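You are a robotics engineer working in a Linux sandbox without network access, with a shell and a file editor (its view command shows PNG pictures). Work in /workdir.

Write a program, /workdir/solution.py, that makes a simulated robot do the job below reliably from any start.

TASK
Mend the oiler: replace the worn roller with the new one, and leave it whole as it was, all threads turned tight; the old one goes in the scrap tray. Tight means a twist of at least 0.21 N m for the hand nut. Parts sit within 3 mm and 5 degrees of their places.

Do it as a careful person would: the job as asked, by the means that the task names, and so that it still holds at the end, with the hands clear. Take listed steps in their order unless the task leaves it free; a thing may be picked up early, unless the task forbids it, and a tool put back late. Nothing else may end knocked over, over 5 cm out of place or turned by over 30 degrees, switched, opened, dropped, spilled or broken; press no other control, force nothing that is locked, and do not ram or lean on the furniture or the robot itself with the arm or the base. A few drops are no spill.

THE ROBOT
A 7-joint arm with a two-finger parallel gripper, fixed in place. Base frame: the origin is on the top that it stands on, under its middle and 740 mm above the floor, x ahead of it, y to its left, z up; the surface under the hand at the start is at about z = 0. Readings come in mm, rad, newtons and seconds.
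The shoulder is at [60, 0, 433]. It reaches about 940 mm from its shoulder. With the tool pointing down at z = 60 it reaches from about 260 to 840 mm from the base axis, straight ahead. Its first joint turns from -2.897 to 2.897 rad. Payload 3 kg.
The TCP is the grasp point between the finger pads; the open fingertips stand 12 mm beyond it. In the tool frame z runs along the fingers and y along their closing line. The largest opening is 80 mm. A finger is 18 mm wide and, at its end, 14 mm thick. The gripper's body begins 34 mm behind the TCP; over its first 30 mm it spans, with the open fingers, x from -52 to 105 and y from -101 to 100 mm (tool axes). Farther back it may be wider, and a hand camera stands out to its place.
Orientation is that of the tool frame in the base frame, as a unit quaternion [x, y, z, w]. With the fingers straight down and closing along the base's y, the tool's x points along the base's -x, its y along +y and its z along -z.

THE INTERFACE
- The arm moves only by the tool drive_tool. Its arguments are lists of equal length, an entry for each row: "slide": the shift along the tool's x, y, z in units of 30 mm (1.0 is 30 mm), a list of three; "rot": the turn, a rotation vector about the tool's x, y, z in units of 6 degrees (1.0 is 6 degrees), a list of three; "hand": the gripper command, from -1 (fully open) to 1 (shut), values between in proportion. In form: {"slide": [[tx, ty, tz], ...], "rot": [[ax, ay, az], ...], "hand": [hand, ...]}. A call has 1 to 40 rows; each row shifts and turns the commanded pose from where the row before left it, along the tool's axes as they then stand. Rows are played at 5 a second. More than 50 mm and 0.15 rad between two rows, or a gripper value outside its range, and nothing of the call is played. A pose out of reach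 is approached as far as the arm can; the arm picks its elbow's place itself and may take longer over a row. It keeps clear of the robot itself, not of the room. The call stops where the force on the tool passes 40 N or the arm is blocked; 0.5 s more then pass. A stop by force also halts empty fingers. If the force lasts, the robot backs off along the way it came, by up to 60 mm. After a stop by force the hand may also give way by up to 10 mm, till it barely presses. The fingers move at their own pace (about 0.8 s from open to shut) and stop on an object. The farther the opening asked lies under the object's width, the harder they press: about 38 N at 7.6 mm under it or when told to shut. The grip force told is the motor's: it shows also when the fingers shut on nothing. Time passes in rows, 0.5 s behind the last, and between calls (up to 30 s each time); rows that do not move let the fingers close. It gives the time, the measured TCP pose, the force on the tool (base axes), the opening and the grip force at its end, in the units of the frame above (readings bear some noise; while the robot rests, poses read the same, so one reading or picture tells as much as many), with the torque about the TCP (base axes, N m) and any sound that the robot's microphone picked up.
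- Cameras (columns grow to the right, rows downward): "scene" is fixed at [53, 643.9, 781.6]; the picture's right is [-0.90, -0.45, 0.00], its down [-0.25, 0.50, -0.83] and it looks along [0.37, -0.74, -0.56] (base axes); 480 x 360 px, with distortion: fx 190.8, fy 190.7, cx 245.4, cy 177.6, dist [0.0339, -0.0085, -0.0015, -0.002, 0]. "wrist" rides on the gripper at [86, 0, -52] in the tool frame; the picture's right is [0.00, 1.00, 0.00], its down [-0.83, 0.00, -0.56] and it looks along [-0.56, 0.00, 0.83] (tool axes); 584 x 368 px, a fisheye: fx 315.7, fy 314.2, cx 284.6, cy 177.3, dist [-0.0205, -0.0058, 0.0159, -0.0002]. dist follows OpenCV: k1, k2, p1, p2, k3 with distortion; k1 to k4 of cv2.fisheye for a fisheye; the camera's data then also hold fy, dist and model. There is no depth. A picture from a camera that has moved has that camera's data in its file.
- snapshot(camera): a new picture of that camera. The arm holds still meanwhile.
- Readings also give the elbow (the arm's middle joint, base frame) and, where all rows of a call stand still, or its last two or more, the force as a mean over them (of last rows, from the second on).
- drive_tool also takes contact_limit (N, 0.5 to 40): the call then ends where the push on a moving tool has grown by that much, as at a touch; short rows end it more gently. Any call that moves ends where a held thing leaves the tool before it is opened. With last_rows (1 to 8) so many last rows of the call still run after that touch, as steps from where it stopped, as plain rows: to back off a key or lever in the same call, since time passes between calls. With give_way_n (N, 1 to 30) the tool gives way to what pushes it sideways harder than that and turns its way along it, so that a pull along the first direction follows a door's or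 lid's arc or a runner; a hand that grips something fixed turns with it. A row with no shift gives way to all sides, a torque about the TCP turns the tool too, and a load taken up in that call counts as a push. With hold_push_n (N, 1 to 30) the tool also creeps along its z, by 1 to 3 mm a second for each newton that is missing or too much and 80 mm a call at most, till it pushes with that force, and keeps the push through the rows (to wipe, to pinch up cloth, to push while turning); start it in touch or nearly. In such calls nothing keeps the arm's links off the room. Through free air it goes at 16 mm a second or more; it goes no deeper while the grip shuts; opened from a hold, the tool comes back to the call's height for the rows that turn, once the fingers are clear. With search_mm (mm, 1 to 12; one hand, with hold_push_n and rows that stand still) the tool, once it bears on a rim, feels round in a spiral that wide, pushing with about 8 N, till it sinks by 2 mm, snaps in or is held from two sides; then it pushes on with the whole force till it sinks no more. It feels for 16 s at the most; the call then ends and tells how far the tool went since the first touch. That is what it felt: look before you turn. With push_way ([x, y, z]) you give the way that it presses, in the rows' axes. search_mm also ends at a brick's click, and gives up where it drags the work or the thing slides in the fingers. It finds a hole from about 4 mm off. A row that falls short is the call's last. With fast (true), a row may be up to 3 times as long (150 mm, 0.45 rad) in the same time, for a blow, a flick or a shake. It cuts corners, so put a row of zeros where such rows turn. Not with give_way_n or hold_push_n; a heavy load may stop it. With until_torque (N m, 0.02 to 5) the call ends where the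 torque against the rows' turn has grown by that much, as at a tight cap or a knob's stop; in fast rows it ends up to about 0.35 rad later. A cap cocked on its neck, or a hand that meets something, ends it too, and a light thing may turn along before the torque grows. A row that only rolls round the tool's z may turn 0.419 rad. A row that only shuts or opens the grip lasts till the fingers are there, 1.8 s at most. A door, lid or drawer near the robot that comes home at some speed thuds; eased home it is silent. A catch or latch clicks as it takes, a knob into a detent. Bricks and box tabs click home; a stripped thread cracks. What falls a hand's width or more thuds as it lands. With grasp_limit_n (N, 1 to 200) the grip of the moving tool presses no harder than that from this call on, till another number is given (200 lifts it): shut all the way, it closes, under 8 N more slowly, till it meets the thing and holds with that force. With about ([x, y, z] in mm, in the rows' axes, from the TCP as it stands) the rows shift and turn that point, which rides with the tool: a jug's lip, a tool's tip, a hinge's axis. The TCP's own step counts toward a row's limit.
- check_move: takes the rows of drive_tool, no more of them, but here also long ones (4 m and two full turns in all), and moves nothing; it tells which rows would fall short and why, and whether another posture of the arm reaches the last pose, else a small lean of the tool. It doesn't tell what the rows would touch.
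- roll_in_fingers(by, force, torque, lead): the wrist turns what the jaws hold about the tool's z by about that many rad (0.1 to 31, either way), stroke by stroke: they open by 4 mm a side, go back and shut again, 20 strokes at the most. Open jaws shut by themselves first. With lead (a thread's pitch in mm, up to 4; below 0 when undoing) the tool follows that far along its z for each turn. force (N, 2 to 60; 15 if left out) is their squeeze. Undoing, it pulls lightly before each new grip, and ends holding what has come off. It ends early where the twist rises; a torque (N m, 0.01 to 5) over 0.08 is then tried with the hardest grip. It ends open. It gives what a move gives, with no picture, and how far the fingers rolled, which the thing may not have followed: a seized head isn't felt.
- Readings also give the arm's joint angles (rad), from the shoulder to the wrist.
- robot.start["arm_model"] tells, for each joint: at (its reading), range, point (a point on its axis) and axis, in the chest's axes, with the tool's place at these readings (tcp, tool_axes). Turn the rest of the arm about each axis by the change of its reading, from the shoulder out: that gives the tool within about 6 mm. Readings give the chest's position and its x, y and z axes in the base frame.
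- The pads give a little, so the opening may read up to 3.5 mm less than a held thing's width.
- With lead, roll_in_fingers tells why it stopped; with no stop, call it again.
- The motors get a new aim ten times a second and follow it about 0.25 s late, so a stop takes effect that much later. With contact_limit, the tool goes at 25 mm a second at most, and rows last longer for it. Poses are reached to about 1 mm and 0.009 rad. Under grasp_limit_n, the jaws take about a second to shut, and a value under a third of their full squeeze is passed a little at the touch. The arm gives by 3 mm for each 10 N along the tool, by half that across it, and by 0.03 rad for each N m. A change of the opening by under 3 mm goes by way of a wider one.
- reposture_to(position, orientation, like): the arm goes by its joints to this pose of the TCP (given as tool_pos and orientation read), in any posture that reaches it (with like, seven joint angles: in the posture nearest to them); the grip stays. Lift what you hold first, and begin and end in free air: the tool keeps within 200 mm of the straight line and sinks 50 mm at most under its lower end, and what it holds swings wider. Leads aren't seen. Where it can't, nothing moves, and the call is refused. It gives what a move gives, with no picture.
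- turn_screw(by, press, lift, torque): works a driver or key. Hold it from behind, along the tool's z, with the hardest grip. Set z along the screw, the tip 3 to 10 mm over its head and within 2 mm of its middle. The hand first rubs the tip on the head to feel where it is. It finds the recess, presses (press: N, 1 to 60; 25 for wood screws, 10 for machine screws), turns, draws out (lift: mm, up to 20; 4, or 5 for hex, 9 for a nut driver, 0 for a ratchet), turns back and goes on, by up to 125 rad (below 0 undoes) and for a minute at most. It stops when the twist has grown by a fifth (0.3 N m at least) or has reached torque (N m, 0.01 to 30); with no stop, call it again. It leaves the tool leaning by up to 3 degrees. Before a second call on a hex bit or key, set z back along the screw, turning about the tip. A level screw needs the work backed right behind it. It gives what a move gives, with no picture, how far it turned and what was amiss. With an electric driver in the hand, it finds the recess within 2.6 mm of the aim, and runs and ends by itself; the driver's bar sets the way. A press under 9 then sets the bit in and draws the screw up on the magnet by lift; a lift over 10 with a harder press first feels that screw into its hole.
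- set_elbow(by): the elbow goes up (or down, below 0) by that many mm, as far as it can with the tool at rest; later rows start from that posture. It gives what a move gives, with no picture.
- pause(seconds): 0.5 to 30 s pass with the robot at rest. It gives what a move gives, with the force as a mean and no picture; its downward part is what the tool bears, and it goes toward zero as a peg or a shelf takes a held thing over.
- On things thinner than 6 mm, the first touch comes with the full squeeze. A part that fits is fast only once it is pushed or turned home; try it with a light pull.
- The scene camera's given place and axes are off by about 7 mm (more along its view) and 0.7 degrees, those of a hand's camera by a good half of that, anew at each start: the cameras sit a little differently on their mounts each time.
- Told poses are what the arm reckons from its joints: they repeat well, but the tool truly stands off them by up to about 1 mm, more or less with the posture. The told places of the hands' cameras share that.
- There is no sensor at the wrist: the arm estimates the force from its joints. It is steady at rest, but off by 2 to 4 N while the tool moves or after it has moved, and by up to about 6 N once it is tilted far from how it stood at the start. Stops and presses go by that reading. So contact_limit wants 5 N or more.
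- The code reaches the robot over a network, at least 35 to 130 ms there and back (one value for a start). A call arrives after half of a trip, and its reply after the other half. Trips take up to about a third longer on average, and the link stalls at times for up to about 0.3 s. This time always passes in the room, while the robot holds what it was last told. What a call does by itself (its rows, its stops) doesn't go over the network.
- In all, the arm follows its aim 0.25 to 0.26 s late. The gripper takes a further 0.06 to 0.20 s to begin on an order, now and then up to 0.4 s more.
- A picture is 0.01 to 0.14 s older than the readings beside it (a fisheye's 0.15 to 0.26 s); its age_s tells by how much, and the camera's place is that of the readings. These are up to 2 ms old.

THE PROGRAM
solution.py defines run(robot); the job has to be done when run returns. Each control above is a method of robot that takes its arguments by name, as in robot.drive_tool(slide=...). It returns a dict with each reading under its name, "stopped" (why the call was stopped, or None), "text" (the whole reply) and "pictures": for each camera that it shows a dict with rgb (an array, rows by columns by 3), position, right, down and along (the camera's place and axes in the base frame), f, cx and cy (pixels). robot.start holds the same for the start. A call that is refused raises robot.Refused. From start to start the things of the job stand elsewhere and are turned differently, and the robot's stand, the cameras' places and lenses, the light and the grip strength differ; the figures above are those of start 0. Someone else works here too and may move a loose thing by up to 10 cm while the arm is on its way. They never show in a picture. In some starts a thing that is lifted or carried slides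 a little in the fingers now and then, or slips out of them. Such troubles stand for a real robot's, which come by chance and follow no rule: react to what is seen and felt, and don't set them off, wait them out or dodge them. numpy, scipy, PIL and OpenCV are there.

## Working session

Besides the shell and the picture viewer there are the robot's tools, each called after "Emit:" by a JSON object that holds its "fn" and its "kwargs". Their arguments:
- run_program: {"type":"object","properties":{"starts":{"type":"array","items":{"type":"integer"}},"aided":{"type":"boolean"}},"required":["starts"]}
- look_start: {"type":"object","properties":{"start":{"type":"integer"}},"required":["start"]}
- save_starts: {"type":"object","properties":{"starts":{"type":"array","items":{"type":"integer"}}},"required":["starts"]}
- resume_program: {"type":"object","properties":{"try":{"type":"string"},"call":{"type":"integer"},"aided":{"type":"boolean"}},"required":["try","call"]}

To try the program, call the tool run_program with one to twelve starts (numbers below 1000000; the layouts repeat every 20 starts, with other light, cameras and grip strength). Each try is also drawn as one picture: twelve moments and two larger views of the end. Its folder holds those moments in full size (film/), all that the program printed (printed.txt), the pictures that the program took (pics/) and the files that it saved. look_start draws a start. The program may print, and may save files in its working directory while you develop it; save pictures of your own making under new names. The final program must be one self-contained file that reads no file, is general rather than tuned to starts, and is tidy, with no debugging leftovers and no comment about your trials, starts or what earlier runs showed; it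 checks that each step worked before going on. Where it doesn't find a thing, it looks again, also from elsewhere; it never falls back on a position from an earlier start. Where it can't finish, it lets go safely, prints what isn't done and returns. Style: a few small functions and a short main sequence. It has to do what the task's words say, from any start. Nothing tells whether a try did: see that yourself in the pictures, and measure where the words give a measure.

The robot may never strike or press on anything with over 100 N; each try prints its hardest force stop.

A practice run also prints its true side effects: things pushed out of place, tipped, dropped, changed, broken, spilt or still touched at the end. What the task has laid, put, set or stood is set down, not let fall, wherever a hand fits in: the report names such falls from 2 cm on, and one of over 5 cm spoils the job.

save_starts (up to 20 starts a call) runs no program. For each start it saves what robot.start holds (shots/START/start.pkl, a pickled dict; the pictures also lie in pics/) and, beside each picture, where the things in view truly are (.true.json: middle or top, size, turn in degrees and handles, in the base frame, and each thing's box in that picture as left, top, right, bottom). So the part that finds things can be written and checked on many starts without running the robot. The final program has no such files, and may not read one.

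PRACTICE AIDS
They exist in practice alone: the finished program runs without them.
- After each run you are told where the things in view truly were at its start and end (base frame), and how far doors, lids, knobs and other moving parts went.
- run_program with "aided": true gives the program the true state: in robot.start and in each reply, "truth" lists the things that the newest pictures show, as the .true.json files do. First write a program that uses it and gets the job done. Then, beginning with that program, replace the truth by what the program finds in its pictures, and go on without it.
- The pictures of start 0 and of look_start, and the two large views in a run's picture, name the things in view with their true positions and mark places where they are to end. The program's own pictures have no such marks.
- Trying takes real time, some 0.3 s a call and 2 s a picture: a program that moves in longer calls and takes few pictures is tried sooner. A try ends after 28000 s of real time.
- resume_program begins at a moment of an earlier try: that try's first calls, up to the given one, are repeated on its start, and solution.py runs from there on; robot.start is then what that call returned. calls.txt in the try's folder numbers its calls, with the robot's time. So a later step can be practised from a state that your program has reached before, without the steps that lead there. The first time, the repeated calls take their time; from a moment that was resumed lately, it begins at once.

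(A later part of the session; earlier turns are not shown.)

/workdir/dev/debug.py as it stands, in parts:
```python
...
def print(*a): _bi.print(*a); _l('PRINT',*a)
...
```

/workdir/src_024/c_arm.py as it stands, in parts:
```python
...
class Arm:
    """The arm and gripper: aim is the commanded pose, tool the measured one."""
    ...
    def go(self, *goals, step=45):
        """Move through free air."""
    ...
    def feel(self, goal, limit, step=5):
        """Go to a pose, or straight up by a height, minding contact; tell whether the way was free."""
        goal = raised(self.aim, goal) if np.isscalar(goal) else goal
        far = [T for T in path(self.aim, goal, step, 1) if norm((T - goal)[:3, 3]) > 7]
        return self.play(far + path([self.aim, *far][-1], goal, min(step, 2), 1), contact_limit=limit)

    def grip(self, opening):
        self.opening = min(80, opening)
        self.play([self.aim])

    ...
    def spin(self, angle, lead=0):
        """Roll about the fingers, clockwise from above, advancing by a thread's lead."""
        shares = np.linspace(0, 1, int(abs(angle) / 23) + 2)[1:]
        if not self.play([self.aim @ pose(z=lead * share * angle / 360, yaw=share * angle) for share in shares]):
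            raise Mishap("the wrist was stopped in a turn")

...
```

```bash
cd /workdir && cat src/e_job.py && cat dev/debug.py dev/exp_drop.py mk.sh
```

```text
# ---------------------------------------------------------------- where things can go

def seat_for(site, name, in_hand):
    """A part's seat, turned so that the arm reaches it; None if the hand would not fit in."""
    kind, around = KINDS[name], apply(site.oiler, cloud(site.assembly(without=name)[1:], 3))
    if abs(in_hand[1, 2]) > 0.14 or in_hand[2, 2] > -0.7:
        return None
    for seat in (site.seat(name) @ pose(yaw=turn) for turn in kind.turns):
        points = apply(in_hand @ inv(seat), around)
        if not (within(PALM + fingers(kind.width + 20), points) or within(CAMERA, apply(inv(CAMERA_SEAT), points))):
            if site.arm.can_reach(seat @ inv(in_hand)):
                return seat
    return None


def lowered(name, in_hand):
    """The hand's pose, seen from a place on the bench, that puts a thing there as upright as the bench allows."""
    kind, grip = KINDS[name], inv(in_hand)
    heading, roll, lean = Rotation.from_matrix(grip[:3, :3] * [-1, 1, -1]).as_euler("ZXY", degrees=True)
    pivot, hand = pose(x=grip[0, 3] if kind.shape is ROLLER else 0), hand_cloud(kind.width + 8, 60)
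    hand[:, 2] = np.minimum(hand[:, 2], 8)
    for share in np.linspace(1, 0, 100):
        tool = hand_pose(heading=heading, lean=share * lean, roll=share * roll)
        tool = pivot @ pose(*-(tool @ in_hand @ pivot)[:3, 3]) @ tool
        if apply(tool, hand)[:, 2].min() > -rest(name) - 3:
            break
    return tool


def place_in_tray(site, name, in_hand):
    """A place in the scrap tray that the arm reaches, as near its middle as may be; or None."""
    if abs(in_hand[1, 2]) > 0.3:
        return None
    places = (site.loose["scrap tray"] @ pose(x, y, 4 + rest(name), turn)
              for x, y in [(0, 0), (10, 0), (-10, 0), *product((16, -16), (9, -9))] for turn in (0, 180))
    return next((place for place in places if site.can_reach(place @ lowered(name, in_hand))), None)


def drawbacks(site, name, places, grip, tumbled):
    """How unhandy places are: far from the hand, hard to reach, near an edge, or hemmed in.

    Nuts are kept well out, so that the heavy parts are not carried over them.
    """
    def lack(amount, wanted):
        return np.maximum(0, wanted - amount)

    def away(T):
        return norm(spots - T[:2, 3], axis=1)

    spots, wrists = places[:, :2, 3], (places @ grip @ pose(z=-WRIST_BEHIND))[:, :2, 3]
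    cost = away(site.arm.aim) + 3 * lack(100, abs(norm(spots, axis=1) - 520))
    cost += 1.5 * lack(site.distance_to(site.relief == LEVELS[0], spots), 260)
    cost += 6 * lack(site.distance_to(site.heights(5) > 0, spots), 160 if tumbled else 60)
    cost += 6 * lack(norm(wrists - site.oiler[:2, 3], axis=1), 320 if tumbled else 0)
    cost += 3 * lack(away(site.oiler), 270 if name in NUTS else 0)
    return cost + sum(2 * lack(away(T), 180 if other == "new roller" else 140) for other, T in site.loose.items()
                      if name not in NUTS or other not in NUTS)


def place_on_bench(site, name, in_hand):
    """The handiest free place where the thing can be taken up again; or None."""
    kind, grip = KINDS[name], lowered(name, in_hand)
    hand = np.vstack([hand_cloud(kind.width + 20, 25), cloud(WRIST, 45)])
    points = np.vstack([cloud(kind.shape, 12) + [0, 0, 2], apply(grip, hand), apply(kind.grips[0], hand)])
    steps = range(-400, 401, 20)
    grid = np.array(list(product(steps, steps, [rest(name)], [0], [0], (0, 90, -90, 180))))
    places = site.oiler @ nudge(grid)
    cost = drawbacks(site, name, places, grip, tilt(grip @ in_hand) > 5 or tilt(grip) < 148) + abs(grid[:, 5]) / 2
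    for margin, nearest in ((20, 350), (10, 350), (5, 290)):
        free = (site.headroom(places, points, margin) > 0) & (norm(places[:, :2, 3], axis=1) > nearest)
        for place in places[free][np.argsort(cost[free])[:200]]:
            if site.can_reach(place @ grip) and site.can_reach(place @ kind.grips[0]):
                return place
    return None


# ---------------------------------------------------------------- taking and putting down

CARRY = 45


def opening_for(name, tool):
    """How wide to open around a thing; a hand that leans sideways has less room over the bench."""
    return KINDS[name].width + 20 - 25 * abs(tool[2, 1])


def grips_with_room(site, name, margin):
    """The thing's pose and the hand's for each grip that has room; for a tumbled thing, the most righting first."""
    kind, place = KINDS[name], site.loose[name]
    options = [(T, raised(footing(T), max(rest(name), T[2, 3])) @ grip)
               for grip, T in product(kind.grips, [place @ pose(yaw=turn) for turn in kind.turns])]
    hand = np.vstack([site.hand_points(kind.width + 20), cloud(fingers(kind.width), 8)])
    room = site.headroom([[goal, withdrawn(goal, 70)] for _, goal in options], hand, margin, without=name).min(1)
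    options = [option for option, spare in zip(options, room) if spare > 0]
    if tilt(place) > 15:
        options.sort(key=lambda option: tilt(lowered(name, in_hand := inv(option[1]) @ option[0]) @ in_hand) // 4)
    return options


def choose_grip(site, name, destination, margin):
    """A thing's pose and the hand's on it, if possible such that it can go on to its destination; or None."""
    kind = KINDS[name]
    site.arm.unwind()
    if name in site.seated:
        places = (site.seat(name) @ pose(yaw=turn) for turn in kind.turns)
        return next(((T, T @ kind.grips[0]) for T in places if site.arm.can_reach(T @ kind.grips[0])), None)
    options = grips_with_room(site, name, margin)
    upright = options[:40] if tilt(site.loose[name]) < 15 else []
    suited = ((T, tool) for T, tool in upright if destination(site, name, inv(tool) @ T) is not None)
    return next((option for option in chain(suited, options) if site.can_reach(option[1])), None)


def find_grip(site, name, destination):
    """Choose a grip. Where there seems to be no room, map the place better, and allow that the map overstates."""
    choice = choose_grip(site, name, destination, 5)
    if choice is None and name in site.loose:
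        point = site.loose[name][:3, 3]
        site.carve([site.look_at(point, 400, [turn], (-5, 10, LEAN)) for turn in range(170, -110, -45)])
        site.search(name)
        choice = next(filter(None, (choose_grip(site, name, destination, margin) for margin in (5, -5, -15))), None)
    if choice is None:
        raise Mishap("the hand cannot get at it")
    return choice


def displacement(site, name, place):
    """Check in a fresh picture that a loose thing still lies there; return the small move that corrects its place."""
    found, support = locate_lying(site.look(), name, place)
    if support < 0.55 or norm(step_between(footing(place), footing(found))) > 14:
        raise Mishap(f"the {name} is not where it was")
    return footing(found) @ inv(footing(place))


def release(site, height):
    arm = site.arm
    arm.grip(opening_for(site.held, arm.aim))
    site.held = None
    if not arm.feel(withdrawn(arm.aim, height), 15):
        raise Mishap("the hand did not come clear")


def lift(site, name, in_hand, height):
    """Shut the fingers on a thing, lift it, and see how it lies in them."""
    arm, start = site.arm, site.arm.aim
    arm.grip(0)
    if not -4 < arm.gap - KINDS[name].width < 2:
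        raise Mishap("the fingers did not close on it alone")
    site.held, site.in_hand = name, in_hand
    if not arm.feel(height, 20) and site.holds():
        arm.feel(start, 10)
        release(site, height)
        raise Mishap("it did not come free")
    site.loose.pop(name, None)
    site.seated = [other for other in site.seated if other != name]
    site.look()


def take(site, name, destination):
    arm, entry = site.arm, KINDS[name].entry
    place, goal = find_grip(site, name, destination)
    hover = entry + 15 if name in site.seated else 70
    site.travel(withdrawn(goal, hover))
    arm.grip(opening_for(name, goal))
    if name in site.loose:
        place, goal = displacement(site, name, place) @ np.array([place, goal])
    arm.go(withdrawn(goal, hover - 5))
    if not arm.feel(goal, 10):
        site.barred.append(goal)
        raise Mishap("the hand met something on its way down")
    lift(site, name, inv(arm.tool) @ place, entry + 6 if name in site.seated else CARRY)


def set_down(site, place):
    """Lower the held thing from above a place until it rests there, and let go."""
    arm, name = site.arm, site.held
    goal = place @ lowered(name, site.in_hand)
    arm.go(raised(goal, arm.aim[2, 3] - goal[2, 3] - 5), step=15)
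    arm.feel(raised(goal, -1.5), 8)
    if not site.holds():
        raise Mishap("it slipped out of the fingers")
    if arm.tool[2, 3] > goal[2, 3] + 10:
        site.barred.append(goal)
        raise Mishap("something lies in the way")
    site.loose[name] = place
    release(site, 30)


def park(site):
    place = place_on_bench(site, site.held, site.in_hand)
    if place is None:
        raise Mishap("there is no free place on the bench")
    site.travel(raised(place @ lowered(site.held, site.in_hand), CARRY))
    site.look()
    set_down(site, place)


def fetch(site, name, destination):
    """Get a thing into the hand in a way that suits its destination, and return that place."""
    for _ in range(7):
        if not site.held:
            take(site, name, destination)
        place = destination(site, name, site.in_hand) if site.gauged else None
        if place is not None:
            return place
        park(site)
        site.search(name)
    raise Mishap("no grip was found that suits")


# ---------------------------------------------------------------- fitting parts

TRIAL_SHIFTS = [(0, 0), (0, 0), (0.9, 0), (-0.9, 0), (0, 0.9), (0, -0.9)]
PITCH, THREAD, TIGHT = 1.25, 7.5, 0.38


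def height_over(site, seat):
    """How high the held part still is over its seat, at its highest end."""
    points = cloud(KINDS[site.held].shape, 50)
    return (apply(inv(seat) @ site.arm.tool @ site.in_hand, points) - points)[:, 2].max()


def line_up(site, seat):
    """Bring the held part over its seat, and judge both from the same picture."""
    site.travel(raised(seat @ inv(site.in_hand), KINDS[site.held].entry + 14))
    oiler, support = locate(site.look(), site.assembly(), site.oiler, (0.7, 0.7, 0.4, 0.05, 0.05, 0.15))
    if not site.gauged or seat_for(site, site.held, site.in_hand) is None:
        raise Mishap("it no longer lies right in the fingers")
    step = step_between(site.oiler, oiler) * [1, 1, 0, 0, 0, 1]
    return site.oiler @ nudge(step) @ inv(site.oiler) @ seat if support > 0.5 and norm(step) < 2.5 else seat


def hang_in(site, rim):
    """Dip one end of a roller into its slot, feel along for the end wall, and lower the other end."""
    arm, corner = site.arm, pose(-69.7, 0, -21)
    rim, grip = rim @ corner, inv(site.in_hand @ corner)
    arm.go(rim @ pose(2.5, 0, 6, pitch=-4.5) @ grip, step=5)
    if arm.feel(-11, 8, step=2):
        arm.feel(rim @ pose(-4, 0, -5, pitch=-4.5) @ grip, 5, step=0.5)
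        wall = step_between(rim, arm.tool @ inv(grip))[0]
        if arm.feel(rim @ pose(wall + 0.4, 0, -5) @ grip, 10, step=2):
            arm.feel(-6, 10, step=2)


def slip_on(site, tip):
    """Lower the bar or a nut over the studs; a nut that bears on the tip is felt round till it sinks."""
    arm, is_nut = site.arm, KINDS[site.held].shape is NUT
    arm.go(raised(tip, 5) @ inv(site.in_hand), step=5)
    arm.feel(-12 if is_nut else -13, 8, step=2)
    if is_nut and height_over(site, tip) > -3:
        arm.play([arm.aim] * 2, hold_push_n=8, search_mm=3.5, push_way=(-arm.tool[2, :3]).tolist())


def enter(site, seat):
    """Start the held part into its slots or over its studs."""
    kind = KINDS[site.held]
    for shift in TRIAL_SHIFTS:
        start = hang_in if kind.shape is ROLLER else slip_on
        start(site, line_up(site, seat) @ pose(*shift, kind.entry))
        in_hand = site.in_hand
        site.look()
        height, site.in_hand = height_over(site, seat), in_hand
        if site.gauged and height < kind.entry - (2.5 if kind.shape is NUT else 3.5):
            return
        if not site.arm.feel(22, 25):
            break
    raise Mishap("it would not go in")


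def off_seat(site, name):
    """Look at a part in the oiler from the side; return its shift and turn from its seat, or None if not there."""
    kind, point = KINDS[name], site.seat(name)[:3, 3]
    side = bearing(facing(site.oiler, (90, -90))[:, 0]) - bearing(point - SHOULDER)
    view, others = site.look_at(point, 190, (side, side + 180), (-10, 5, LEAN)), site.assembly(without=name)
    seat = locate(view, others, site.oiler, (0.7, 0.7, 0.7, 0.05, 0.05, 0.15))[0] @ kind.seat
    spread = (0.4, 0.4, 4, 1, 1, 0.01) if kind.shape is NUT else (1, 1, 4, 1, 1.5, 1)
    found, support = locate(view, kind.shape, seat, spread, shifted(others, -kind.seat[:3, 3]))
    return step_between(seat, found) if support > 0.5 else None


def is_seated(site, name):
    error = off_seat(site, name)
    return error is not None and norm(error[:3]) < 3.5 and norm(error[3:]) < 4


def fit(site, name):
    """Put a roller or the bar in its seat."""
    if name not in site.seated:
        seat = fetch(site, name, seat_for)
        enter(site, seat)
        bottom = (seat @ inv(site.in_hand))[2, 3]
        site.arm.feel(bottom - 2 - site.arm.aim[2, 3], 10)
        if site.arm.tool[2, 3] > bottom + 6 or not site.holds():
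            raise Mishap("it stuck on the way down")
        site.seated.append(name)
        release(site, KINDS[name].entry + 10)
    if not is_seated(site, name):
        take(site, name, seat_for)
        raise Mishap("it did not sit right")


# ---------------------------------------------------------------- the nuts

def straddle(site, name):
    """Put the open fingers round a nut on its stud, with the wrist in the middle of its range."""
    arm, kind = site.arm, KINDS[name]
    centre = raised(site.seat(name), site.slack[name])[:3, 3]
    goal = pose(*centre, bearing(centre - SHOULDER) + 45) @ kind.grips[0]
    arm.unwind()
    site.travel(raised(goal, 30))
    arm.grip(kind.width + 12)
    arm.go(raised(goal, 22))
    if not arm.feel(goal, 10):
        raise Mishap("the hand met something on its way down")


def stroke(site, name, way, squeeze):
    """Wind the wrist back with open fingers, grip a nut and turn it: on if way is 1, off if it is -1."""
    arm, width = site.arm, KINDS[name].width
    arm.grip(width + 12)
    arm.spin(arm.roll_left(-way))
    arm.grip(width - squeeze)
    if abs(arm.gap - width) > 4:
        raise Mishap("the fingers did not close on it")
    angle = min(arm.roll_left(way), (site.slack[name] - 0.3) * 360 / PITCH) if way > 0 else arm.roll_left(way)
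    arm.spin(angle, PITCH if way > 0 or site.slack[name] < THREAD else 0)
    site.slack[name] = min(site.slack[name] - angle * PITCH / 360, THREAD + 0.5)


def unscrew(site, name):
    arm = site.arm
    straddle(site, name)
    for _ in range(16):
        stroke(site, name, -1, 20)
        if site.slack[name] > THREAD + 0.1:
            start = arm.aim
            if arm.feel(4, 8, step=1):
                return lift(site, name, inv(KINDS[name].grips[0]), 18)
            arm.go(start)
    raise Mishap("it did not come off its stud")


def stand_off(arm):
    """Let go of a nut, rise, and wind the wrist back to the middle of its range."""
    arm.grip(HAND_NUT.width + 12)
    arm.feel(30, 15)
    arm.spin(-45 - np.degrees(arm.reply["joint angles"][6]))


def tighten(site, name):
    """Roll a nut on until the wrist feels it come tight, then nip it up with the hardest grip.

    Only a rise of the twist can be felt, so a nut that showed none is eased off before the next try.
    """
    arm, site.slack[name] = site.arm, 0.5
    for _ in range(6):
        straddle(site, name)
        arm.note(arm.robot.roll_in_fingers(by=8, force=25, lead=PITCH, torque=TIGHT))
        arm.aim, is_tight = arm.tool, "rose to the torque" in (arm.reply["stopped"] or "")
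        stand_off(arm)
        straddle(site, name)
        arm.grip(0)
        arm.spin(50 if is_tight else -70)
        stand_off(arm)
        if is_tight:
            return
    raise Mishap("it did not come tight")


def screw_on(site, name):
    if name not in site.seated:
        enter(site, fetch(site, name, seat_for))
        site.seated.append(name)
        site.slack[name] = THREAD
        release(site, 20)
    straddle(site, name)
    while site.slack[name] > 0.5:
        stroke(site, name, 1, 4)
    stand_off(site.arm)
    tighten(site, name)
    if not is_seated(site, name):
        raise Mishap("it did not run down its stud")


# ---------------------------------------------------------------- the job

def lay_aside(site, name):
    if name in site.seated:
        unscrew(site, name) if KINDS[name].shape is NUT else take(site, name, place_on_bench)
    if site.held:
        park(site)


def scrap(site, name):
    if name in site.loose and within([box(190, 120, (0, 40))], apply(inv(site.loose["scrap tray"]) @ site.loose[name],
                                                                    np.zeros((1, 3)))):
        return
    place = fetch(site, name, place_in_tray)
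    site.travel(raised(place @ lowered(name, site.in_hand), CARRY))
    move = displacement(site, "scrap tray", site.loose["scrap tray"])
    site.loose["scrap tray"] = move @ site.loose["scrap tray"]
    set_down(site, move @ place)


def get_clear(site):
    arm = site.arm
    if not site.holds():
        arm.grip(arm.gap + 15)
    arm.feel(max(10, 175 - arm.tool[2, 3]), 25)


def recover(site, name):
    """Get clear, and find out afresh where things are."""
    if site.held and not site.holds():
        site.held, site.loose[name] = None, raised(footing(site.arm.tool @ site.in_hand), rest(name))
    get_clear(site)
    if name == "worn roller":
        site.search("scrap tray")
    if site.held:
        return
    by_oiler = name not in site.loose or norm((site.loose[name] - site.seat(name))[:2, 3]) < 25
    error = off_seat(site, name) if by_oiler else None
    site.seated = [other for other in site.seated if other != name]
    if error is not None:
        site.loose.pop(name, None)
        site.seated.append(name)
        site.slack[name] = np.clip(error[2] - 1, 0, THREAD)
    else:
        site.search(name)


def persist(site, step, name):
    for attempt in range(8):
        try:
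            if attempt:
                recover(site, name)
            return step(site, name)
        except Mishap as trouble:
            print(f"The {name}: {trouble}.")
    raise Mishap(f"the {name} could not be dealt with")


def give_up(site):
    """Put down what the hand holds, and leave the hand up in the air."""
    with suppress(Mishap):
        if site.holds():
            park(site)
    if site.holds():
        site.arm.feel(15 - site.arm.aim[2, 3], 8)
    site.held = None
    get_clear(site)


JOB = [(lay_aside, "first nut"), (lay_aside, "second nut"), (lay_aside, "oil bar"), (lay_aside, "pressure roller"),
       (scrap, "worn roller"), (fit, "new roller"), (fit, "pressure roller"), (fit, "oil bar"),
       (screw_on, "second nut"), (screw_on, "first nut")]


def run(robot):
    site, to_do = Site(robot), list(JOB)
    try:
        survey(site)
        while to_do:
            persist(site, *to_do[0])
            to_do.pop(0)
        print("The oiler is mended.")
    except Mishap as trouble:
        give_up(site)
        print(f"Stopped: {trouble}. Not done:", ", ".join(f"{step.__name__} {name}" for step, name in to_do))


# ======== practice wrapper
import pickle as _pk, time as _tm, builtins as _bi, traceback as _tb
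np.set_printoptions(suppress=True,precision=2,linewidth=250)
_S={'n':0,'t0':_tm.time(),'truth':None,'calls':0,'log':open('log.txt','w')}
def _l(*a): _bi.print(*a,file=_S['log']); _S['log'].flush()
def print(*a): _bi.print(*a); _l('PRINT',*a)
class _Spy:
    def __init__(s,r): s._r=r; s.start=r.start; s.Refused=r.Refused; s.last=r.start
    def __getattr__(s,k):
        f=getattr(s._r,k)
        def g(**kw):
            r=f(**kw); _S['calls']+=1
            if k=='snapshot':
                _S['truth']=r.get('truth'); p=dict(r['pictures'][kw['camera']]); p['truth']=r.get('truth'); p['gap']=s.last['finger_gap']
                p['T']=pose(*s.last['tool_pos']); p['T'][:3,:3]=Rotation.from_quat(s.last['orientation']).as_matrix()
                st=_S.get('site')
                if st: p['state']={a:getattr(st,a,None) for a in('correction','oiler','seated','loose','held','in_hand','slack')}
                p['rgb']=cv2.imencode('.webp',p['rgb'],[cv2.IMWRITE_WEBP_QUALITY,101])[1]
                _pk.dump(p,open(f"v{_S['n']:03d}.pkl",'wb')); _l(f"       PIC {_S['n']}"); _S['n']+=1
            elif k=='check_move':
                if 'would fall short' in r['text']: _l('       check:',r['text'][:110])
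            else:
                s.last=r; o={a:b for a,b in kw.items() if a not in('slide','rot','hand')}
                _l(f"{r['clock']:6.1f} #{_S['calls']} {k[:5]} n{len(kw.get('hand',[]))}",*o.values(),r['tool_pos'],'F',r['wrist_force'],'Tz',r['torque'][2],'gap',r['finger_gap'],r['finger_force'],(r['stopped'] or '')[:90],('OUT' if 'out of reach' in r['text'] else ''),'q37',r['joint angles'][2],r['joint angles'][6],np.round(r['joint angles'],1) if k!='drive_tool' or len(kw['hand'])>12 else '',[l[:150] for l in r['text'].split('\n') if 'sound' in l or 'heard' in l or 'rolled' in l or 'first touch' in l] or '')
            return r
        return g
def _p(T): return None if T is None else np.r_[T[:3,3],Rotation.from_matrix(T[:3,:3]).as_euler('ZYX',degrees=True)]
def _truth(name):
    name={'first nut':'hand nut','second nut':'hand nut'}.get(name,name)
    return [(t.get('centre'),t.get('yaw'),t.get('tilt')) for t in _S['truth'] or [] if t['name']==name]
_locate=locate
def locate(view,shape,guess,spread,*a):
    T,q=_locate(view,shape,guess,spread,*a); nm={id(ROLLER):'ROLLER',id(BAR):'BAR',id(NUT):'NUT',id(TRAY):'TRAY'}.get(id(shape),'oiler')
    _S.setdefault('fits',[]).append((_S['n']-1,nm,guess,T,q,spread)); _pk.dump(_S['fits'],open('fits.pkl','wb'))
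    if not _S.get('quiet'): _l('       locate',nm,_p(T),'moved',step_between(guess,T),'q',round(q,2))
    return T,q
_init=Site.__init__
def _i(s,r): _init(s,r); _S['site']=s
Site.__init__=_i
_gauge=Site.gauge
def _g(site,view):
    _gauge(site,view); _l('       INHAND',site.held,step_between(inv(KINDS[site.held].grips[0]),site.in_hand),'oil',_p(inv(site.oiler)@site.arm.tool@site.in_hand),'truth',_truth(site.held) or '')
Site.gauge=_g
def _wrap(fn):
    f=globals().get(fn)
    if f is None: return
    def g(site,*a,**k):
        _l('==',fn,[x for x in a if isinstance(x,str)],f"real {_tm.time()-_S['t0']:.0f}")
        try: r=f(site,*a,**k)
        except Mishap as e: _l('!! MISHAP in',fn,':',e); raise
        if fn=='calibrate': _l('   FIX',step_between(np.eye(4),site.correction),'OILER',_p(site.oiler))
        if fn=='survey': _l('   LOOSE',{n:_p(T) for n,T in site.loose.items()}); _pk.dump((site.relief,site.oiler[:2,3]-CELL*CELLS/2,site.heights(5)),open('relief.pkl','wb'))
        if fn in('is_seated','off_seat'): _l('   SEATED',r)
        return r
    g.__name__=fn; globals()[fn]=g
for _f in 'find_oiler calibrate survey take park enter line_up hang_in slip_on unscrew is_seated off_seat tighten straddle recover persist'.split(): _wrap(_f)
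_ho=height_over
def height_over(site,seat):
    h=_ho(site,seat); _l('   HEIGHT',round(h,1),'part',_p(inv(seat)@site.arm.tool@site.in_hand)); return h
_ti=tighten
def tighten(site,name):
    _ti(site,name)
    if not VERIFY: return
    arm=site.arm
    def yaw():
        site.look(); s=site.seat(name)[:2,3]
        return [(t[0][2],t[1]) for t in _truth(name) if norm(t[0][:2]-s)<10]
    y0=yaw(); straddle(site,name); arm.grip(0); arm.play([arm.aim]*3); t0=arm.reply['torque'][2]
    arm.spin(60); arm.play([arm.aim]*3); t1=arm.reply['torque'][2]; arm.grip(40); arm.play([arm.aim]*3); t2=arm.reply['torque'][2]; arm.feel(30,15)
    _l('   VERIFY',y0,yaw(),t0,t1,t2)
_fp=find_posture
def find_posture(view,name,ground):
    _S['quiet']=1; T,q=_fp(view,name,ground); _S['quiet']=0
    _l('   POSTURE',name,_p(T),round(q,2),'truth',_truth(name)); return T,q
VERIFY=True
_run=run
def run(robot):
    try: _run(_Spy(robot))
    except Exception: _l(_tb.format_exc()); raise
    _bi.print('END real',round(_tm.time()-_S['t0']),'cpu',round(_tm.process_time()))


VERIFY=False
_play=Arm.play
_D={'done':set(),'rs':None}
def _dp(arm,poses,**opt):
    site=_S.get('site')
    if site is not None and getattr(site,'held',None) and not opt and len(poses)>2 and site.holds() and arm.opening==0:
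        if _D['rs'] is None: _D['rs']=np.random.default_rng(int(abs(site.oiler[0,3])*1000)%99991+SEED)
        rs=_D['rs']; key=(site.held,_D.get('step'))
        q=[(inv(site.oiler)@T@site.in_hand)[:3,3] for T in poses]
        idx=[i for i,p in enumerate(q) if abs(p[0])<105 and abs(p[1])<35]
        if idx and key not in _D['done']:
            _D['done'].add(key)
            if rs.random()<ODDS:
                i=rs.choice(idx); _play(arm,poses[:i+1])
                arm.opening=arm.gap+10; _play(arm,[arm.aim]); arm.opening=0; _play(arm,[arm.aim])
                _l('DROP',key,_p(inv(site.oiler)@arm.tool@site.in_hand),arm.tool[:3,3].round(1).tolist(),'gap',arm.gap); _bi.print('DROP',key)
                _l(arm.tool[:3,3].round(1).tolist(),'held thing left')
                return False
    return _play(arm,poses,**opt)
Arm.play=_dp
_pe=persist
def persist(site,step,name):
    _D['step']=step.__name__; return _pe(site,step,name)
SEED,ODDS=0,0.55
#!/bin/sh
cd /workdir; cat src/*.py $1 > solution.py; python3 -m pyflakes solution.py 2>/dev/null; python3 -c "import ast;ast.parse(open('solution.py').read())"; wc -l solution.py
```

```bash
cd /workdir && cat dev/ctx.sh; ls runs | tail -14; ls runs/026_start72 | head; grep -n "DROP\|PRINT\|SEATED" runs/026_start72/log.txt | head -40
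```

```text
#!/bin/sh
# ctx.sh run pattern occurrence before after width
grep -v "check:" /workdir/runs/$1/log.txt | sed 's/stopped in row \([0-9]*\): the force on the tool changed by.*q37/CONTACT@\1 q37/; s/  */ /g; s/; the commanded.*q37/ q37/' > /tmp/l.txt
n=$(grep -n -F "$2" /tmp/l.txt | sed -n "${3:-1}p" | cut -d: -f1); sed -n "$((n-${4:-10})),$((n+${5:-10}))p" /tmp/l.txt | cut -c1-${6:-200}
025_start78
025_start79
026_start61
026_start64
026_start65
026_start66
026_start67
026_start69
026_start71
026_start72
026_start74
026_start76
026_start78
026_start81
calls.txt
film
film.png
fits.pkl
log.txt
pics
printed.txt
relief.pkl
solution.py
v000.pkl
92:DROP ('first nut', 'lay_aside') [-79.71  -0.83 151.41 112.62   0.18   0.14] [477.1, 187.8, 155.8] gap 0.0
95:PRINT The first nut: the arm was stopped on its way.
104:   SEATED [-0.24 -0.51  7.62  0.38  0.11 -0.  ]
116:PRINT The first nut: the wrist was stopped in a turn.
125:   SEATED [-0.16  0.18  7.07  0.86 -0.18 -0.01]
137:PRINT The first nut: the wrist was stopped in a turn.
146:   SEATED [-0.2   0.12  7.16  0.46 -0.17 -0.  ]
158:PRINT The first nut: the wrist was stopped in a turn.
167:   SEATED [-0.32  0.07  7.19  0.49  0.1   0.  ]
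179:PRINT The first nut: the wrist was stopped in a turn.
188:   SEATED [-0.14  0.09  7.21  0.12  0.51  0.  ]
200:PRINT The first nut: the wrist was stopped in a turn.
209:   SEATED [-0.2  -0.15  7.32  0.47  0.29 -0.01]
221:PRINT The first nut: the wrist was stopped in a turn.
230:   SEATED [-0.26 -0.29  7.54  0.63  0.24  0.  ]
242:PRINT The first nut: the wrist was stopped in a turn.
246:PRINT Stopped: the first nut could not be dealt with. Not done: lay_aside first nut, lay_aside second nut, lay_aside oil bar, lay_aside pressure roller, scrap worn roller, fit new roller, fit pressure roller, fit oil bar, screw_on second nut, screw_on first nut
```

```bash
cd /workdir && sed -n 40,140p runs/026_start72/log.txt | grep -v "check:" | cut -c1-260
```

```text
  45.5 #29 drive n2 [477.2, 187.4, 151.3] F [-0.7, 0.4, 2.0] Tz 0.09 gap 39.2 0.1   q37 -0.651 -1.326  
  47.6 #30 drive n8 10 [477.2, 187.6, 128.9] F [-0.4, -0.2, 1.6] Tz 0.14 gap 39.2 0.1   q37 -0.565 -1.382  
  48.4 #31 drive n1 [477.2, 187.8, 129.0] F [-0.4, -0.2, 1.4] Tz 0.12 gap 39.2 0.0   q37 -0.565 -1.382  
  50.4 #32 drive n7 [477.3, 188.1, 130.1] F [0.1, 0.3, -0.3] Tz 0.08 gap 39.2 0.1   q37 -0.927 1.025  
  51.5 #33 drive n1 [477.3, 188.2, 128.8] F [1.3, 0.0, 0.5] Tz 0.06 gap 27.0 42.3   q37 -0.923 1.021  
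  55.1 #34 drive n11 [477.7, 187.4, 129.3] F [-1.5, -0.8, -1.2] Tz 0.08 gap 27.0 41.8   q37 -0.305 -2.697  
  57.2 #35 drive n1 [477.6, 187.5, 128.4] F [-1.4, -0.3, 1.0] Tz 0.07 gap 39.0 0.1   q37 -0.302 -2.698  
  60.0 #36 drive n11 [477.9, 188.1, 130.7] F [-1.2, 0.1, 0.2] Tz 0.04 gap 39.0 0.1   q37 -0.932 1.021  
  61.0 #37 drive n1 [477.7, 187.5, 130.5] F [-0.9, -0.8, 0.6] Tz 0.05 gap 26.9 41.8   q37 -0.93 1.018  
  63.7 #38 drive n11 [476.9, 187.6, 131.2] F [-2.4, -0.5, 1.3] Tz 0.19 gap 26.9 42.1   q37 -0.325 -2.688  
  64.7 #39 drive n1 [476.9, 187.7, 131.1] F [-0.7, -0.1, 0.1] Tz 0.17 gap 38.9 0.0   q37 -0.325 -2.686  
  67.5 #40 drive n11 [477.4, 187.9, 130.7] F [0.2, 0.2, 0.0] Tz 0.13 gap 38.9 0.1   q37 -0.937 1.021  
  68.4 #41 drive n1 [477.3, 187.5, 130.8] F [-0.7, 0.0, 0.8] Tz 0.06 gap 27.0 42.8   q37 -0.937 1.019  
  71.2 #42 drive n11 [477.1, 187.5, 131.6] F [-0.9, -0.3, -0.6] Tz 0.09 gap 26.9 41.7   q37 -0.328 -2.698  
  72.2 #43 drive n1 [477.2, 187.5, 131.6] F [-0.5, 0.4, 0.1] Tz 0.09 gap 38.9 0.1   q37 -0.33 -2.698  
  74.9 #44 drive n11 [477.2, 187.2, 131.3] F [0.0, 0.6, 1.0] Tz 0.06 gap 38.9 0.1   q37 -0.944 1.018  
  76.3 #45 drive n1 [477.3, 187.2, 131.3] F [0.2, 0.8, 1.1] Tz 0.05 gap 27.1 41.7   q37 -0.942 1.016  
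  79.2 #46 drive n11 [477.0, 187.6, 132.0] F [-0.7, -0.6, 0.2] Tz 0.05 gap 27.1 42.2   q37 -0.34 -2.71  
  80.1 #47 drive n1 [477.0, 187.7, 132.0] F [-0.2, -0.2, 0.4] Tz 0.04 gap 39.1 0.1   q37 -0.34 -2.71  
  82.9 #48 drive n11 [477.8, 188.0, 132.5] F [-1.1, 0.0, -0.3] Tz 0.05 gap 39.1 0.0   q37 -0.951 1.023  
  83.9 #49 drive n1 [477.4, 188.1, 132.5] F [-2.7, -0.1, 0.1] Tz 0.03 gap 27.0 42.2   q37 -0.949 1.012  
  86.6 #50 drive n11 [477.7, 187.5, 133.4] F [0.2, -1.2, 0.8] Tz 0.04 gap 27.0 41.7   q37 -0.349 -2.707  
  88.1 #51 drive n1 [477.7, 187.5, 133.3] F [0.2, -0.6, 0.3] Tz 0.01 gap 39.0 0.1   q37 -0.349 -2.707  
  90.9 #52 drive n11 [477.3, 187.7, 133.3] F [-0.8, 0.1, -0.3] Tz 0.06 gap 39.0 0.1   q37 -0.956 1.021  
  91.8 #53 drive n1 [477.5, 187.7, 133.2] F [0.5, 0.9, -0.3] Tz -0.06 gap 27.1 42.7   q37 -0.956 1.019  
  94.6 #54 drive n11 [477.4, 187.6, 133.9] F [0.5, 0.0, -0.5] Tz 0.21 gap 27.1 41.9   q37 -0.354 -2.721  
  96.1 #55 drive n1 [477.4, 187.6, 133.8] F [0.6, 0.8, -0.9] Tz 0.14 gap 39.1 0.1   q37 -0.354 -2.719  
  99.0 #56 drive n11 [477.6, 187.9, 133.9] F [-0.9, -0.1, 0.9] Tz 0.12 gap 39.1 0.0   q37 -0.963 1.009  
 100.1 #57 drive n1 [477.5, 187.8, 133.8] F [-2.1, -0.2, 0.8] Tz 0.06 gap 27.1 41.6   q37 -0.965 1.011  
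 102.9 #58 drive n11 [477.3, 187.4, 134.4] F [-1.9, -0.9, -0.2] Tz 0.09 gap 27.1 41.8   q37 -0.368 -2.721  
 104.4 #59 drive n1 [477.3, 187.4, 134.4] F [-1.0, -0.1, -1.2] Tz 0.1 gap 39.1 0.1   q37 -0.368 -2.721  
 107.1 #60 drive n11 [477.4, 187.5, 134.7] F [0.1, -0.3, -0.7] Tz 0.0 gap 39.1 0.0   q37 -0.97 1.018  
 108.1 #61 drive n1 [477.3, 187.6, 134.6] F [0.1, -0.8, -0.3] Tz -0.05 gap 27.0 41.8   q37 -0.969 1.009  
 111.0 #62 drive n11 [477.4, 187.5, 135.2] F [0.1, -0.6, 1.3] Tz -0.03 gap 27.0 41.9   q37 -0.382 -2.712  
 112.4 #63 drive n1 [477.4, 187.5, 135.2] F [0.4, -0.2, 0.9] Tz 0.0 gap 39.0 0.0   q37 -0.382 -2.714  
 115.2 #64 drive n11 [477.6, 187.7, 135.9] F [-0.1, 0.0, 0.3] Tz 0.08 gap 39.0 0.1   q37 -0.977 1.016  
 116.2 #65 drive n1 [477.3, 187.7, 135.9] F [-0.1, 0.1, 0.2] Tz 0.1 gap 26.8 41.6   q37 -0.977 1.012  
 119.0 #66 drive n11 [477.3, 187.7, 136.8] F [-0.7, 1.3, -0.2] Tz 0.12 gap 26.8 42.3   q37 -0.394 -2.735  
 120.5 #67 drive n1 [477.3, 187.7, 136.8] F [-0.4, 1.5, 0.2] Tz 0.11 gap 38.8 0.0   q37 -0.394 -2.735  
 123.3 #68 drive n11 [477.2, 187.6, 136.6] F [-0.3, 0.7, 0.1] Tz 0.12 gap 38.8 0.0   q37 -0.986 1.018  
 124.2 #69 drive n1 [477.4, 187.7, 136.6] F [0.4, 0.9, 0.0] Tz 0.11 gap 26.9 42.6   q37 -0.986 1.014  
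 127.0 #70 drive n11 [477.2, 188.0, 137.3] F [-1.4, -1.1, -1.5] Tz 0.22 gap 26.9 43.1   q37 -0.391 -2.721  
 128.4 #71 drive n4 8 [477.7, 187.8, 141.2] F [-1.0, 0.3, -2.3] Tz 0.09 gap 26.8 41.9   q37 -0.401 -2.709  
 129.2 #72 drive n1 [477.7, 187.7, 141.1] F [-1.0, 0.4, -2.0] Tz 0.08 gap 26.8 41.8   q37 -0.401 -2.709  
 131.3 #73 drive n7 20 [477.3, 187.6, 159.8] F [-0.8, -0.3, -1.2] Tz 0.02 gap 26.8 41.9   q37 -0.456 -2.66  
       PIC 9
       locate NUT [478.02 187.04 154.74 157.15   0.49  -0.03] moved [-0.86  0.24  0.44  0.02  0.27 -0.  ] q 0.84
       INHAND first nut [-0.86  0.24  0.44  0.02  0.27 -0.  ] oil [-79.69  -1.14 155.41 112.26   0.5   -0.04] truth [([478.0, 187.0, 152.0], -91.0, 0), ([590.0, 301.0, 122.0], 45.0, 0)]
== park [] real 253
 133.4 #77 drive n1 [477.3, 187.7, 156.3] F [-0.9, -0.4, 0.0] Tz 0.01 gap 26.8 42.4   q37 -0.443 -2.669  
 134.9 #78 drive n1 [477.1, 187.8, 155.9] F [-0.5, 0.0, 0.5] Tz 0.03 gap 36.8 0.1   q37 -0.44 -2.674  
 136.1 #79 drive n1 [477.1, 187.8, 155.8] F [-0.5, 0.1, 0.5] Tz 0.02 gap 0.0 32.7   q37 -0.44 -2.674  
DROP ('first nut', 'lay_aside') [-79.71  -0.83 151.41 112.62   0.18   0.14] [477.1, 187.8, 155.8] gap 0.0
[477.1, 187.8, 155.8] held thing left
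!! MISHAP in park : the arm was stopped on its way
PRINT The first nut: the arm was stopped on its way.
== recover ['first nut'] real 264
 137.1 #80 drive n1 [477.1, 187.8, 155.8] F [-0.5, 0.2, 0.5] Tz 0.02 gap 15.0 0.0   q37 -0.44 -2.674  
 139.0 #81 drive n7 25 [477.0, 187.8, 174.7] F [-0.6, -0.1, -1.1] Tz -0.01 gap 15.0 0.1   q37 -0.522 -2.639  
== off_seat ['first nut'] real 268
 141.5 #83 drive n9 [509.3, 160.2, 223.0] F [-0.8, 1.8, 0.6] Tz 0.11 gap 15.0 0.0   q37 -0.616 -2.428  
       PIC 10
       locate oiler [533.92 244.6   -1.25  44.94   0.01   0.03] moved [ 0.57  0.19 -0.56  0.03 -0.    0.05] q 0.72
       locate NUT [477.54 187.52 130.88  44.94   0.12   0.41] moved [-0.24 -0.51  7.62  0.38  0.11 -0.  ] q 0.88
   SEATED [-0.24 -0.51  7.62  0.38  0.11 -0.  ]
== unscrew ['first nut'] real 275
== straddle ['first nut'] real 275
 145.8 #85 drive n14 [476.6, 187.7, 166.2] F [-1.0, 0.1, 0.3] Tz 0.04 gap 15.0 0.0   q37 -0.658 -1.237 [ 1.2  0.4 -0.7  2.5  0.6  0.4 -1.2] 
 146.9 #86 drive n1 [476.5, 187.7, 166.2] F [-1.2, 0.1, 0.1] Tz 0.03 gap 39.0 0.1   q37 -0.658 -1.237  
 147.9 #87 drive n2 [476.8, 187.9, 157.6] F [-0.7, 0.5, 0.8] Tz 0.06 gap 39.0 0.1   q37 -0.623 -1.262  
 150.1 #88 drive n8 10 [477.5, 188.1, 135.9] F [-1.5, 0.0, 1.4] Tz 0.05 gap 39.0 0.1   q37 -0.559 -1.333  
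 150.8 #89 drive n1 [477.4, 188.1, 135.9] F [-1.4, -0.1, 1.1] Tz 0.05 gap 39.0 0.1   q37 -0.559 -1.333  
 152.8 #90 drive n7 [477.5, 188.1, 135.8] F [-0.2, -1.1, 1.2] Tz 0.07 gap 39.0 0.1   q37 -0.93 1.045  
 154.0 #91 drive n1 [477.4, 188.1, 135.8] F [-0.8, -0.9, 1.1] Tz 0.05 gap 26.8 41.5   q37 -0.93 1.042  
 154.9 #92 drive n11 [477.4, 187.9, 135.9] F [0.2, -0.2, 0.5] Tz 0.02 gap 26.5 42.3 stopped in row 2: the force on the tool passed its limit at 40 N (the readings are from af  q37 -0.911 0.908  
!! MISHAP in unscrew : the wrist was stopped in a turn
PRINT The first nut: the wrist was stopped in a turn.
== recover ['first nut'] real 295
 155.8 #93 drive n1 [477.4, 187.9, 135.8] F [0.1, -0.5, -0.5] Tz 0.05 gap 41.5 0.1   q37 -0.911 0.908  
 158.6 #94 drive n11 25 [477.0, 187.9, 174.5] F [-0.8, 0.0, -0.2] Tz 0.02 gap 41.5 0.2   q37 -1.045 0.993  
== off_seat ['first nut'] real 301
 165.7 #96 drive n32 [509.2, 160.4, 223.2] F [-1.0, -0.3, -0.1] Tz 0.02 gap 41.5 0.0   q37 -0.572 -2.409 [ 0.9  0.2 -0.6  2.4  0.5  0.7 -2.4] 
       PIC 11
       locate oiler [533.78 244.48  -1.24  44.95   0.01   0.05] moved [ 0.39  0.21 -0.56  0.05  0.    0.06] q 0.74
       locate NUT [477.03 187.91 130.34  44.94  -0.17   0.91] moved [-0.16  0.18  7.07  0.86 -0.18 -0.01] q 0.88
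   SEATED [-0.16  0.18  7.07  0.86 -0.18 -0.01]
== unscrew ['first nut'] real 316
== straddle ['first nut'] real 316
 170.0 #98 drive n14 [476.4, 187.5, 165.0] F [-1.3, 0.5, 1.7] Tz 0.06 gap 41.5 0.1   q37 -0.611 -1.22 [ 1.1  0.4 -0.6  2.5  0.6  0.4 -1.2] 
 171.3 #99 drive n1 [476.4, 187.5, 165.0] F [-0.9, 0.3, 1.5] Tz 0.04 gap 39.3 0.0   q37 -0.609 -1.22  
 172.3 #100 drive n2 [477.3, 187.8, 158.2] F [-1.2, 0.3, 1.8] Tz 0.08 gap 39.3 0.0   q37 -0.583 -1.241  
 174.4 #101 drive n8 10 [477.0, 187.6, 136.5] F [0.0, -0.9, 2.8] Tz -0.01 gap 39.3 0.1   q37 -0.501 -1.297  
 175.2 #102 drive n1 [476.9, 187.7, 136.6] F [0.1, -0.8, 2.9] Tz -0.02 gap 39.3 0.0   q37 -0.501 -1.297  
 177.2 #103 drive n7 [477.0, 187.5, 136.1] F [-0.7, -0.6, 0.4] Tz 0.07 gap 39.3 0.1   q37 -0.906 1.052  
 178.3 #104 drive n1 [477.4, 187.8, 136.0] F [-0.9, 0.0, 0.4] Tz 0.04 gap 26.9 41.8   q37 -0.904 1.052  
 179.3 #105 drive n11 [477.3, 187.9, 135.6] F [-1.1, 0.3, 0.5] Tz -0.08 gap 26.6 42.3 stopped in row 2: the force on the tool passed its limit at 40 N (the readings are from af  q37 -0.88 0.878  
!! MISHAP in unscrew : the wrist was stopped in a turn
PRINT The first nut: the wrist was stopped in a turn.
== recover ['first nut'] real 336
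 180.4 #106 drive n1 [477.3, 187.8, 135.6] F [-0.6, -0.4, 0.1] Tz 0.08 gap 41.6 0.0   q37 -0.88 0.878  
 183.2 #107 drive n11 25 [477.3, 187.9, 175.5] F [-1.2, -0.7, -0.6] Tz 0.03 gap 41.6 0.0   q37 -1.019 0.972  
```

```bash
cd /workdir && cat dev/prep.py; cat dev/exp_stuck.py; sed -n 85,95p runs/026_start72/calls.txt | cut -c1-200; grep -h "SEATED" runs/025_start6[0234]/log.txt | tail -20; for r in 67 81 71; do echo == $r; grep -n "DROP\|PRINT\|SEATED" runs/026_start$r/log.txt | cut -c1-150| head -24; done
```

```text
# prep.py run pic  -> resume.pkl (site state just at that picture)
from rel2 import *
run,n=sys.argv[1],int(sys.argv[2]); site,vs=survey_views(run); site.carve(vs); v=getview(run,n)
st=dict(v.state); st.update(relief=site.relief,votes=site.votes,camera_in_tool=inv(v.tool)@v.camera,gauged=True)
pickle.dump(st,open('/workdir/dev/resume.pkl','wb')); print(st['seated'],list(st['loose']),st['held'])

def restore(robot):
    site=Site(robot); site.__dict__.update(_pk.load(open('/workdir/dev/resume.pkl','rb'))); site.arm.opening=0 if site.held else site.arm.gap
    return site
def _run(robot):
    arm=Arm(robot); _l(robot.start['joint angles'], list(robot.start))
    robot.start['arm_model']={'range':[[-2.86234, 2.86234], [-1.72788, 1.72788], [-2.86234, 2.86234], [0.10472, 3.03687], [-2.86234, 2.86234], [-0.57596, 3.12414], [-3.64774, 2.07694]]}
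    arm.opening=arm.gap
    arm.unwind(); _l(arm.reply['joint angles'],arm.reply['text'])
85 145.8 s drive_tool
86 146.9 s drive_tool
87 147.9 s drive_tool
88 150.1 s drive_tool
89 150.8 s drive_tool
90 152.8 s drive_tool
91 154.0 s drive_tool
92 154.9 s drive_tool
93 155.8 s drive_tool
94 158.6 s drive_tool
95 158.7 s check_move
   SEATED [ 0.21  0.79 -1.22 -0.39  0.07  0.38]
   SEATED True
   SEATED [-0.1   0.9  -0.94  1.06  0.02  0.25]
   SEATED True
   SEATED [ 0.29 -0.97  0.33  0.88 -0.13  0.16]
   SEATED True
   SEATED [ 0.28  0.22 -0.43  0.53  0.38  0.  ]
   SEATED True
   SEATED [-0.22  0.37 -0.2  -0.04  0.    0.01]
   SEATED True
   SEATED [-0.68  1.32 -1.71  0.24 -0.27 -0.28]
   SEATED True
   SEATED [-0.01  1.24 -1.22  0.46 -0.37 -0.15]
   SEATED True
   SEATED [-0.29  0.08  0.23  0.53 -0.18 -0.01]
   SEATED True
   SEATED [ 0.14  0.04 -0.42  0.24 -0.03 -0.  ]
   SEATED True
   SEATED [-0.35 -0.01 -0.46  0.77 -0.39  0.  ]
   SEATED True
== 67
94:DROP ('first nut', 'lay_aside') [-79.85 -13.66 151.54 140.86   0.07  -0.28] [470.2, 131.0, 157.3] gap 0.0
97:PRINT The first nut: the arm was stopped on its way.
106:   SEATED None
166:DROP ('second nut', 'lay_aside') [ 81.14  -0.12 152.06 152.95   0.37  -0.24] [630.7, 144.5, 157.9] gap 0.0
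169:PRINT The second nut: the arm was stopped on its way.
178:   SEATED [ 0.31  0.16  7.44  0.25  0.05 -0.  ]
190:PRINT The second nut: the wrist was stopped in a turn.
199:   SEATED [0.36 0.2  7.38 0.59 1.09 0.01]
211:PRINT The second nut: the wrist was stopped in a turn.
220:   SEATED [ 0.32  0.19  7.63 -0.52 -0.01 -0.  ]
232:PRINT The second nut: the wrist was stopped in a turn.
241:   SEATED [ 0.39  0.37  7.19  0.93 -0.17 -0.  ]
312:DROP ('pressure roller', 'lay_aside') [ -0.92  -0.04 145.83  -0.06  -0.76   0.24] [544.8, 144.3, 152.6] gap 0.0
315:PRINT The pressure roller: the arm was stopped on its way.
324:   SEATED [-0.14  0.31 -1.08 -0.24 -0.32 -0.2 ]
358:DROP ('worn roller', 'scrap') [ 12.75   9.6  163.53   7.83   0.51   0.3 ] [530.5, 149.3, 170.8] gap 0.0
360:PRINT The worn roller: the arm was stopped on its way.
375:   SEATED None
402:PRINT The worn roller: the arm was stopped on its way.
419:PRINT The worn roller: the arm was stopped on its way.
436:PRINT The worn roller: the arm was stopped on its way.
453:PRINT The worn roller: the arm was stopped on its way.
470:PRINT The worn roller: the arm was stopped on its way.
487:PRINT The worn roller: the arm was stopped on its way.
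== 81
92:DROP ('first nut', 'lay_aside') [-97.31  33.22 151.5  131.07   0.19  -0.23] [453.2, 177.2, 156.6] gap 0.0
95:PRINT The first nut: the arm was stopped on its way.
158:DROP ('second nut', 'lay_aside') [ 79.49   0.54 151.77 155.72   0.17  -0.08] [630.5, 145.1, 157.2] gap 0.0
161:PRINT The second nut: the arm was stopped on its way.
170:   SEATED [ 0.27  0.12  7.56  1.16  0.35 -0.  ]
186:PRINT The second nut: the wrist was stopped in a turn.
195:   SEATED [0.4  0.22 7.57 0.79 0.37 0.01]
260:DROP ('pressure roller', 'lay_aside') [ -4.6  -19.51 163.18  -0.06   0.11  -0.51] [540.3, 124.8, 169.0] gap 0.0
263:PRINT The pressure roller: the arm was stopped on its way.
272:   SEATED None
290:PRINT The worn roller: the hand met something on its way down.
305:   SEATED [ 0.49  0.06 -1.06 -0.55  0.23  0.11]
312:PRINT The worn roller: the hand met something on its way down.
327:   SEATED [ 0.5   0.38 -1.31 -0.08  0.61  0.37]
334:PRINT The worn roller: the hand met something on its way down.
349:   SEATED [ 0.59  0.25 -1.36  0.33  0.37  0.35]
356:PRINT The worn roller: the hand met something on its way down.
371:   SEATED [ 0.49  0.22 -1.15  0.84  0.22  0.18]
378:PRINT The worn roller: the hand met something on its way down.
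393:   SEATED [ 0.51  0.34 -1.3  -0.82  0.87  0.72]
400:PRINT The worn roller: the hand met something on its way down.
415:   SEATED [ 0.45  0.5  -1.37  0.52  0.73  0.61]
422:PRINT The worn roller: the hand met something on its way down.
437:   SEATED [-0.52  0.04 -1.02 -0.47 -0.06 -0.35]
== 71
98:DROP ('first nut', 'lay_aside') [-80.39   1.04 172.05  69.69  -0.15   0.34] [327.8, -17.4, 177.4] gap 0.0
101:PRINT The first nut: the arm was stopped on its way.
112:   SEATED [-0.08 -0.07  7.95 -0.32  0.46  0.  ]
199:DROP ('second nut', 'lay_aside') [ 90.41  -1.26 151.6  116.78  -1.37  -0.17] [450.5, 102.0, 157.3] gap 0.0
202:PRINT The second nut: the arm was stopped on its way.
211:   SEATED None
233:DROP ('oil bar', 'lay_aside') [ 14.65  10.65 176.9   -0.15   0.27   0.  ] [388.2, 56.3, 177.0] gap 31.3
236:PRINT The oil bar: the arm was stopped on its way.
306:DROP ('new roller', 'fit') [ 47.83 -30.36 162.39   3.2   -0.14   0.03] [418.0, 26.2, 167.9] gap 0.0
310:PRINT The new roller: the arm was stopped on its way.
412:   SEATED [ 0.09 -1.53 -1.46 -0.68 -0.05 -0.12]
413:   SEATED True
434:DROP ('pressure roller', 'fit') [ -0.64   0.26 162.28  -0.16  -0.08   0.17] [381.2, 35.5, 168.6] gap 0.0
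438:PRINT The pressure roller: the arm was stopped on its way.
447:   SEATED [-0.3  -0.2  -0.77 -1.67 -0.09 -0.12]
456:   SEATED [-0.35 -0.28 -0.74 -0.81 -0.19  0.03]
457:   SEATED True
496:   SEATED [ 0.07  0.24  0.1  -0.62 -0.25  0.21]
497:   SEATED True
655:   SEATED [ 0.11  0.23  0.54 -0.17 -0.26  0.  ]
656:   SEATED True
792:   SEATED [-0.37  0.35 -0.22 -0.15 -0.16 -0.01]
793:   SEATED True
794:PRINT The oiler is mended.
```

```bash
cd /workdir && cat > dev/exp_nut.py <<'EOF'


def _run(robot):
    arm=Arm(robot); arm.opening=39
    def show(tag): _bi.print(tag,arm.reply['tool_pos'],arm.reply['wrist_force'],arm.reply['torque'],arm.gap,arm.reply['stopped'])
    start=arm.aim
    for squeeze in (20,4,20):
        arm.grip(27.1-squeeze); show('grip')
        ok=arm.feel(4,8,step=1); show(f'lift {ok}')
        arm.go(start); show('back')
        arm.grip(39)
    arm.grip(23); 
    try: arm.spin(-100,0)
    except Mishap as e: _bi.print(arm.reply['text'])
    show('spin light')
    arm.grip(7); 
    try: arm.spin(-100,0)
    except Mishap as e: _bi.print(arm.reply['text'])
    show('spin hard')
    ok=arm.feel(4,8,step=1); show(f'lift {ok}')
EOF
./mk.sh "dev/debug.py dev/exp_nut.py"
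```

```text
1371 solution.py
```

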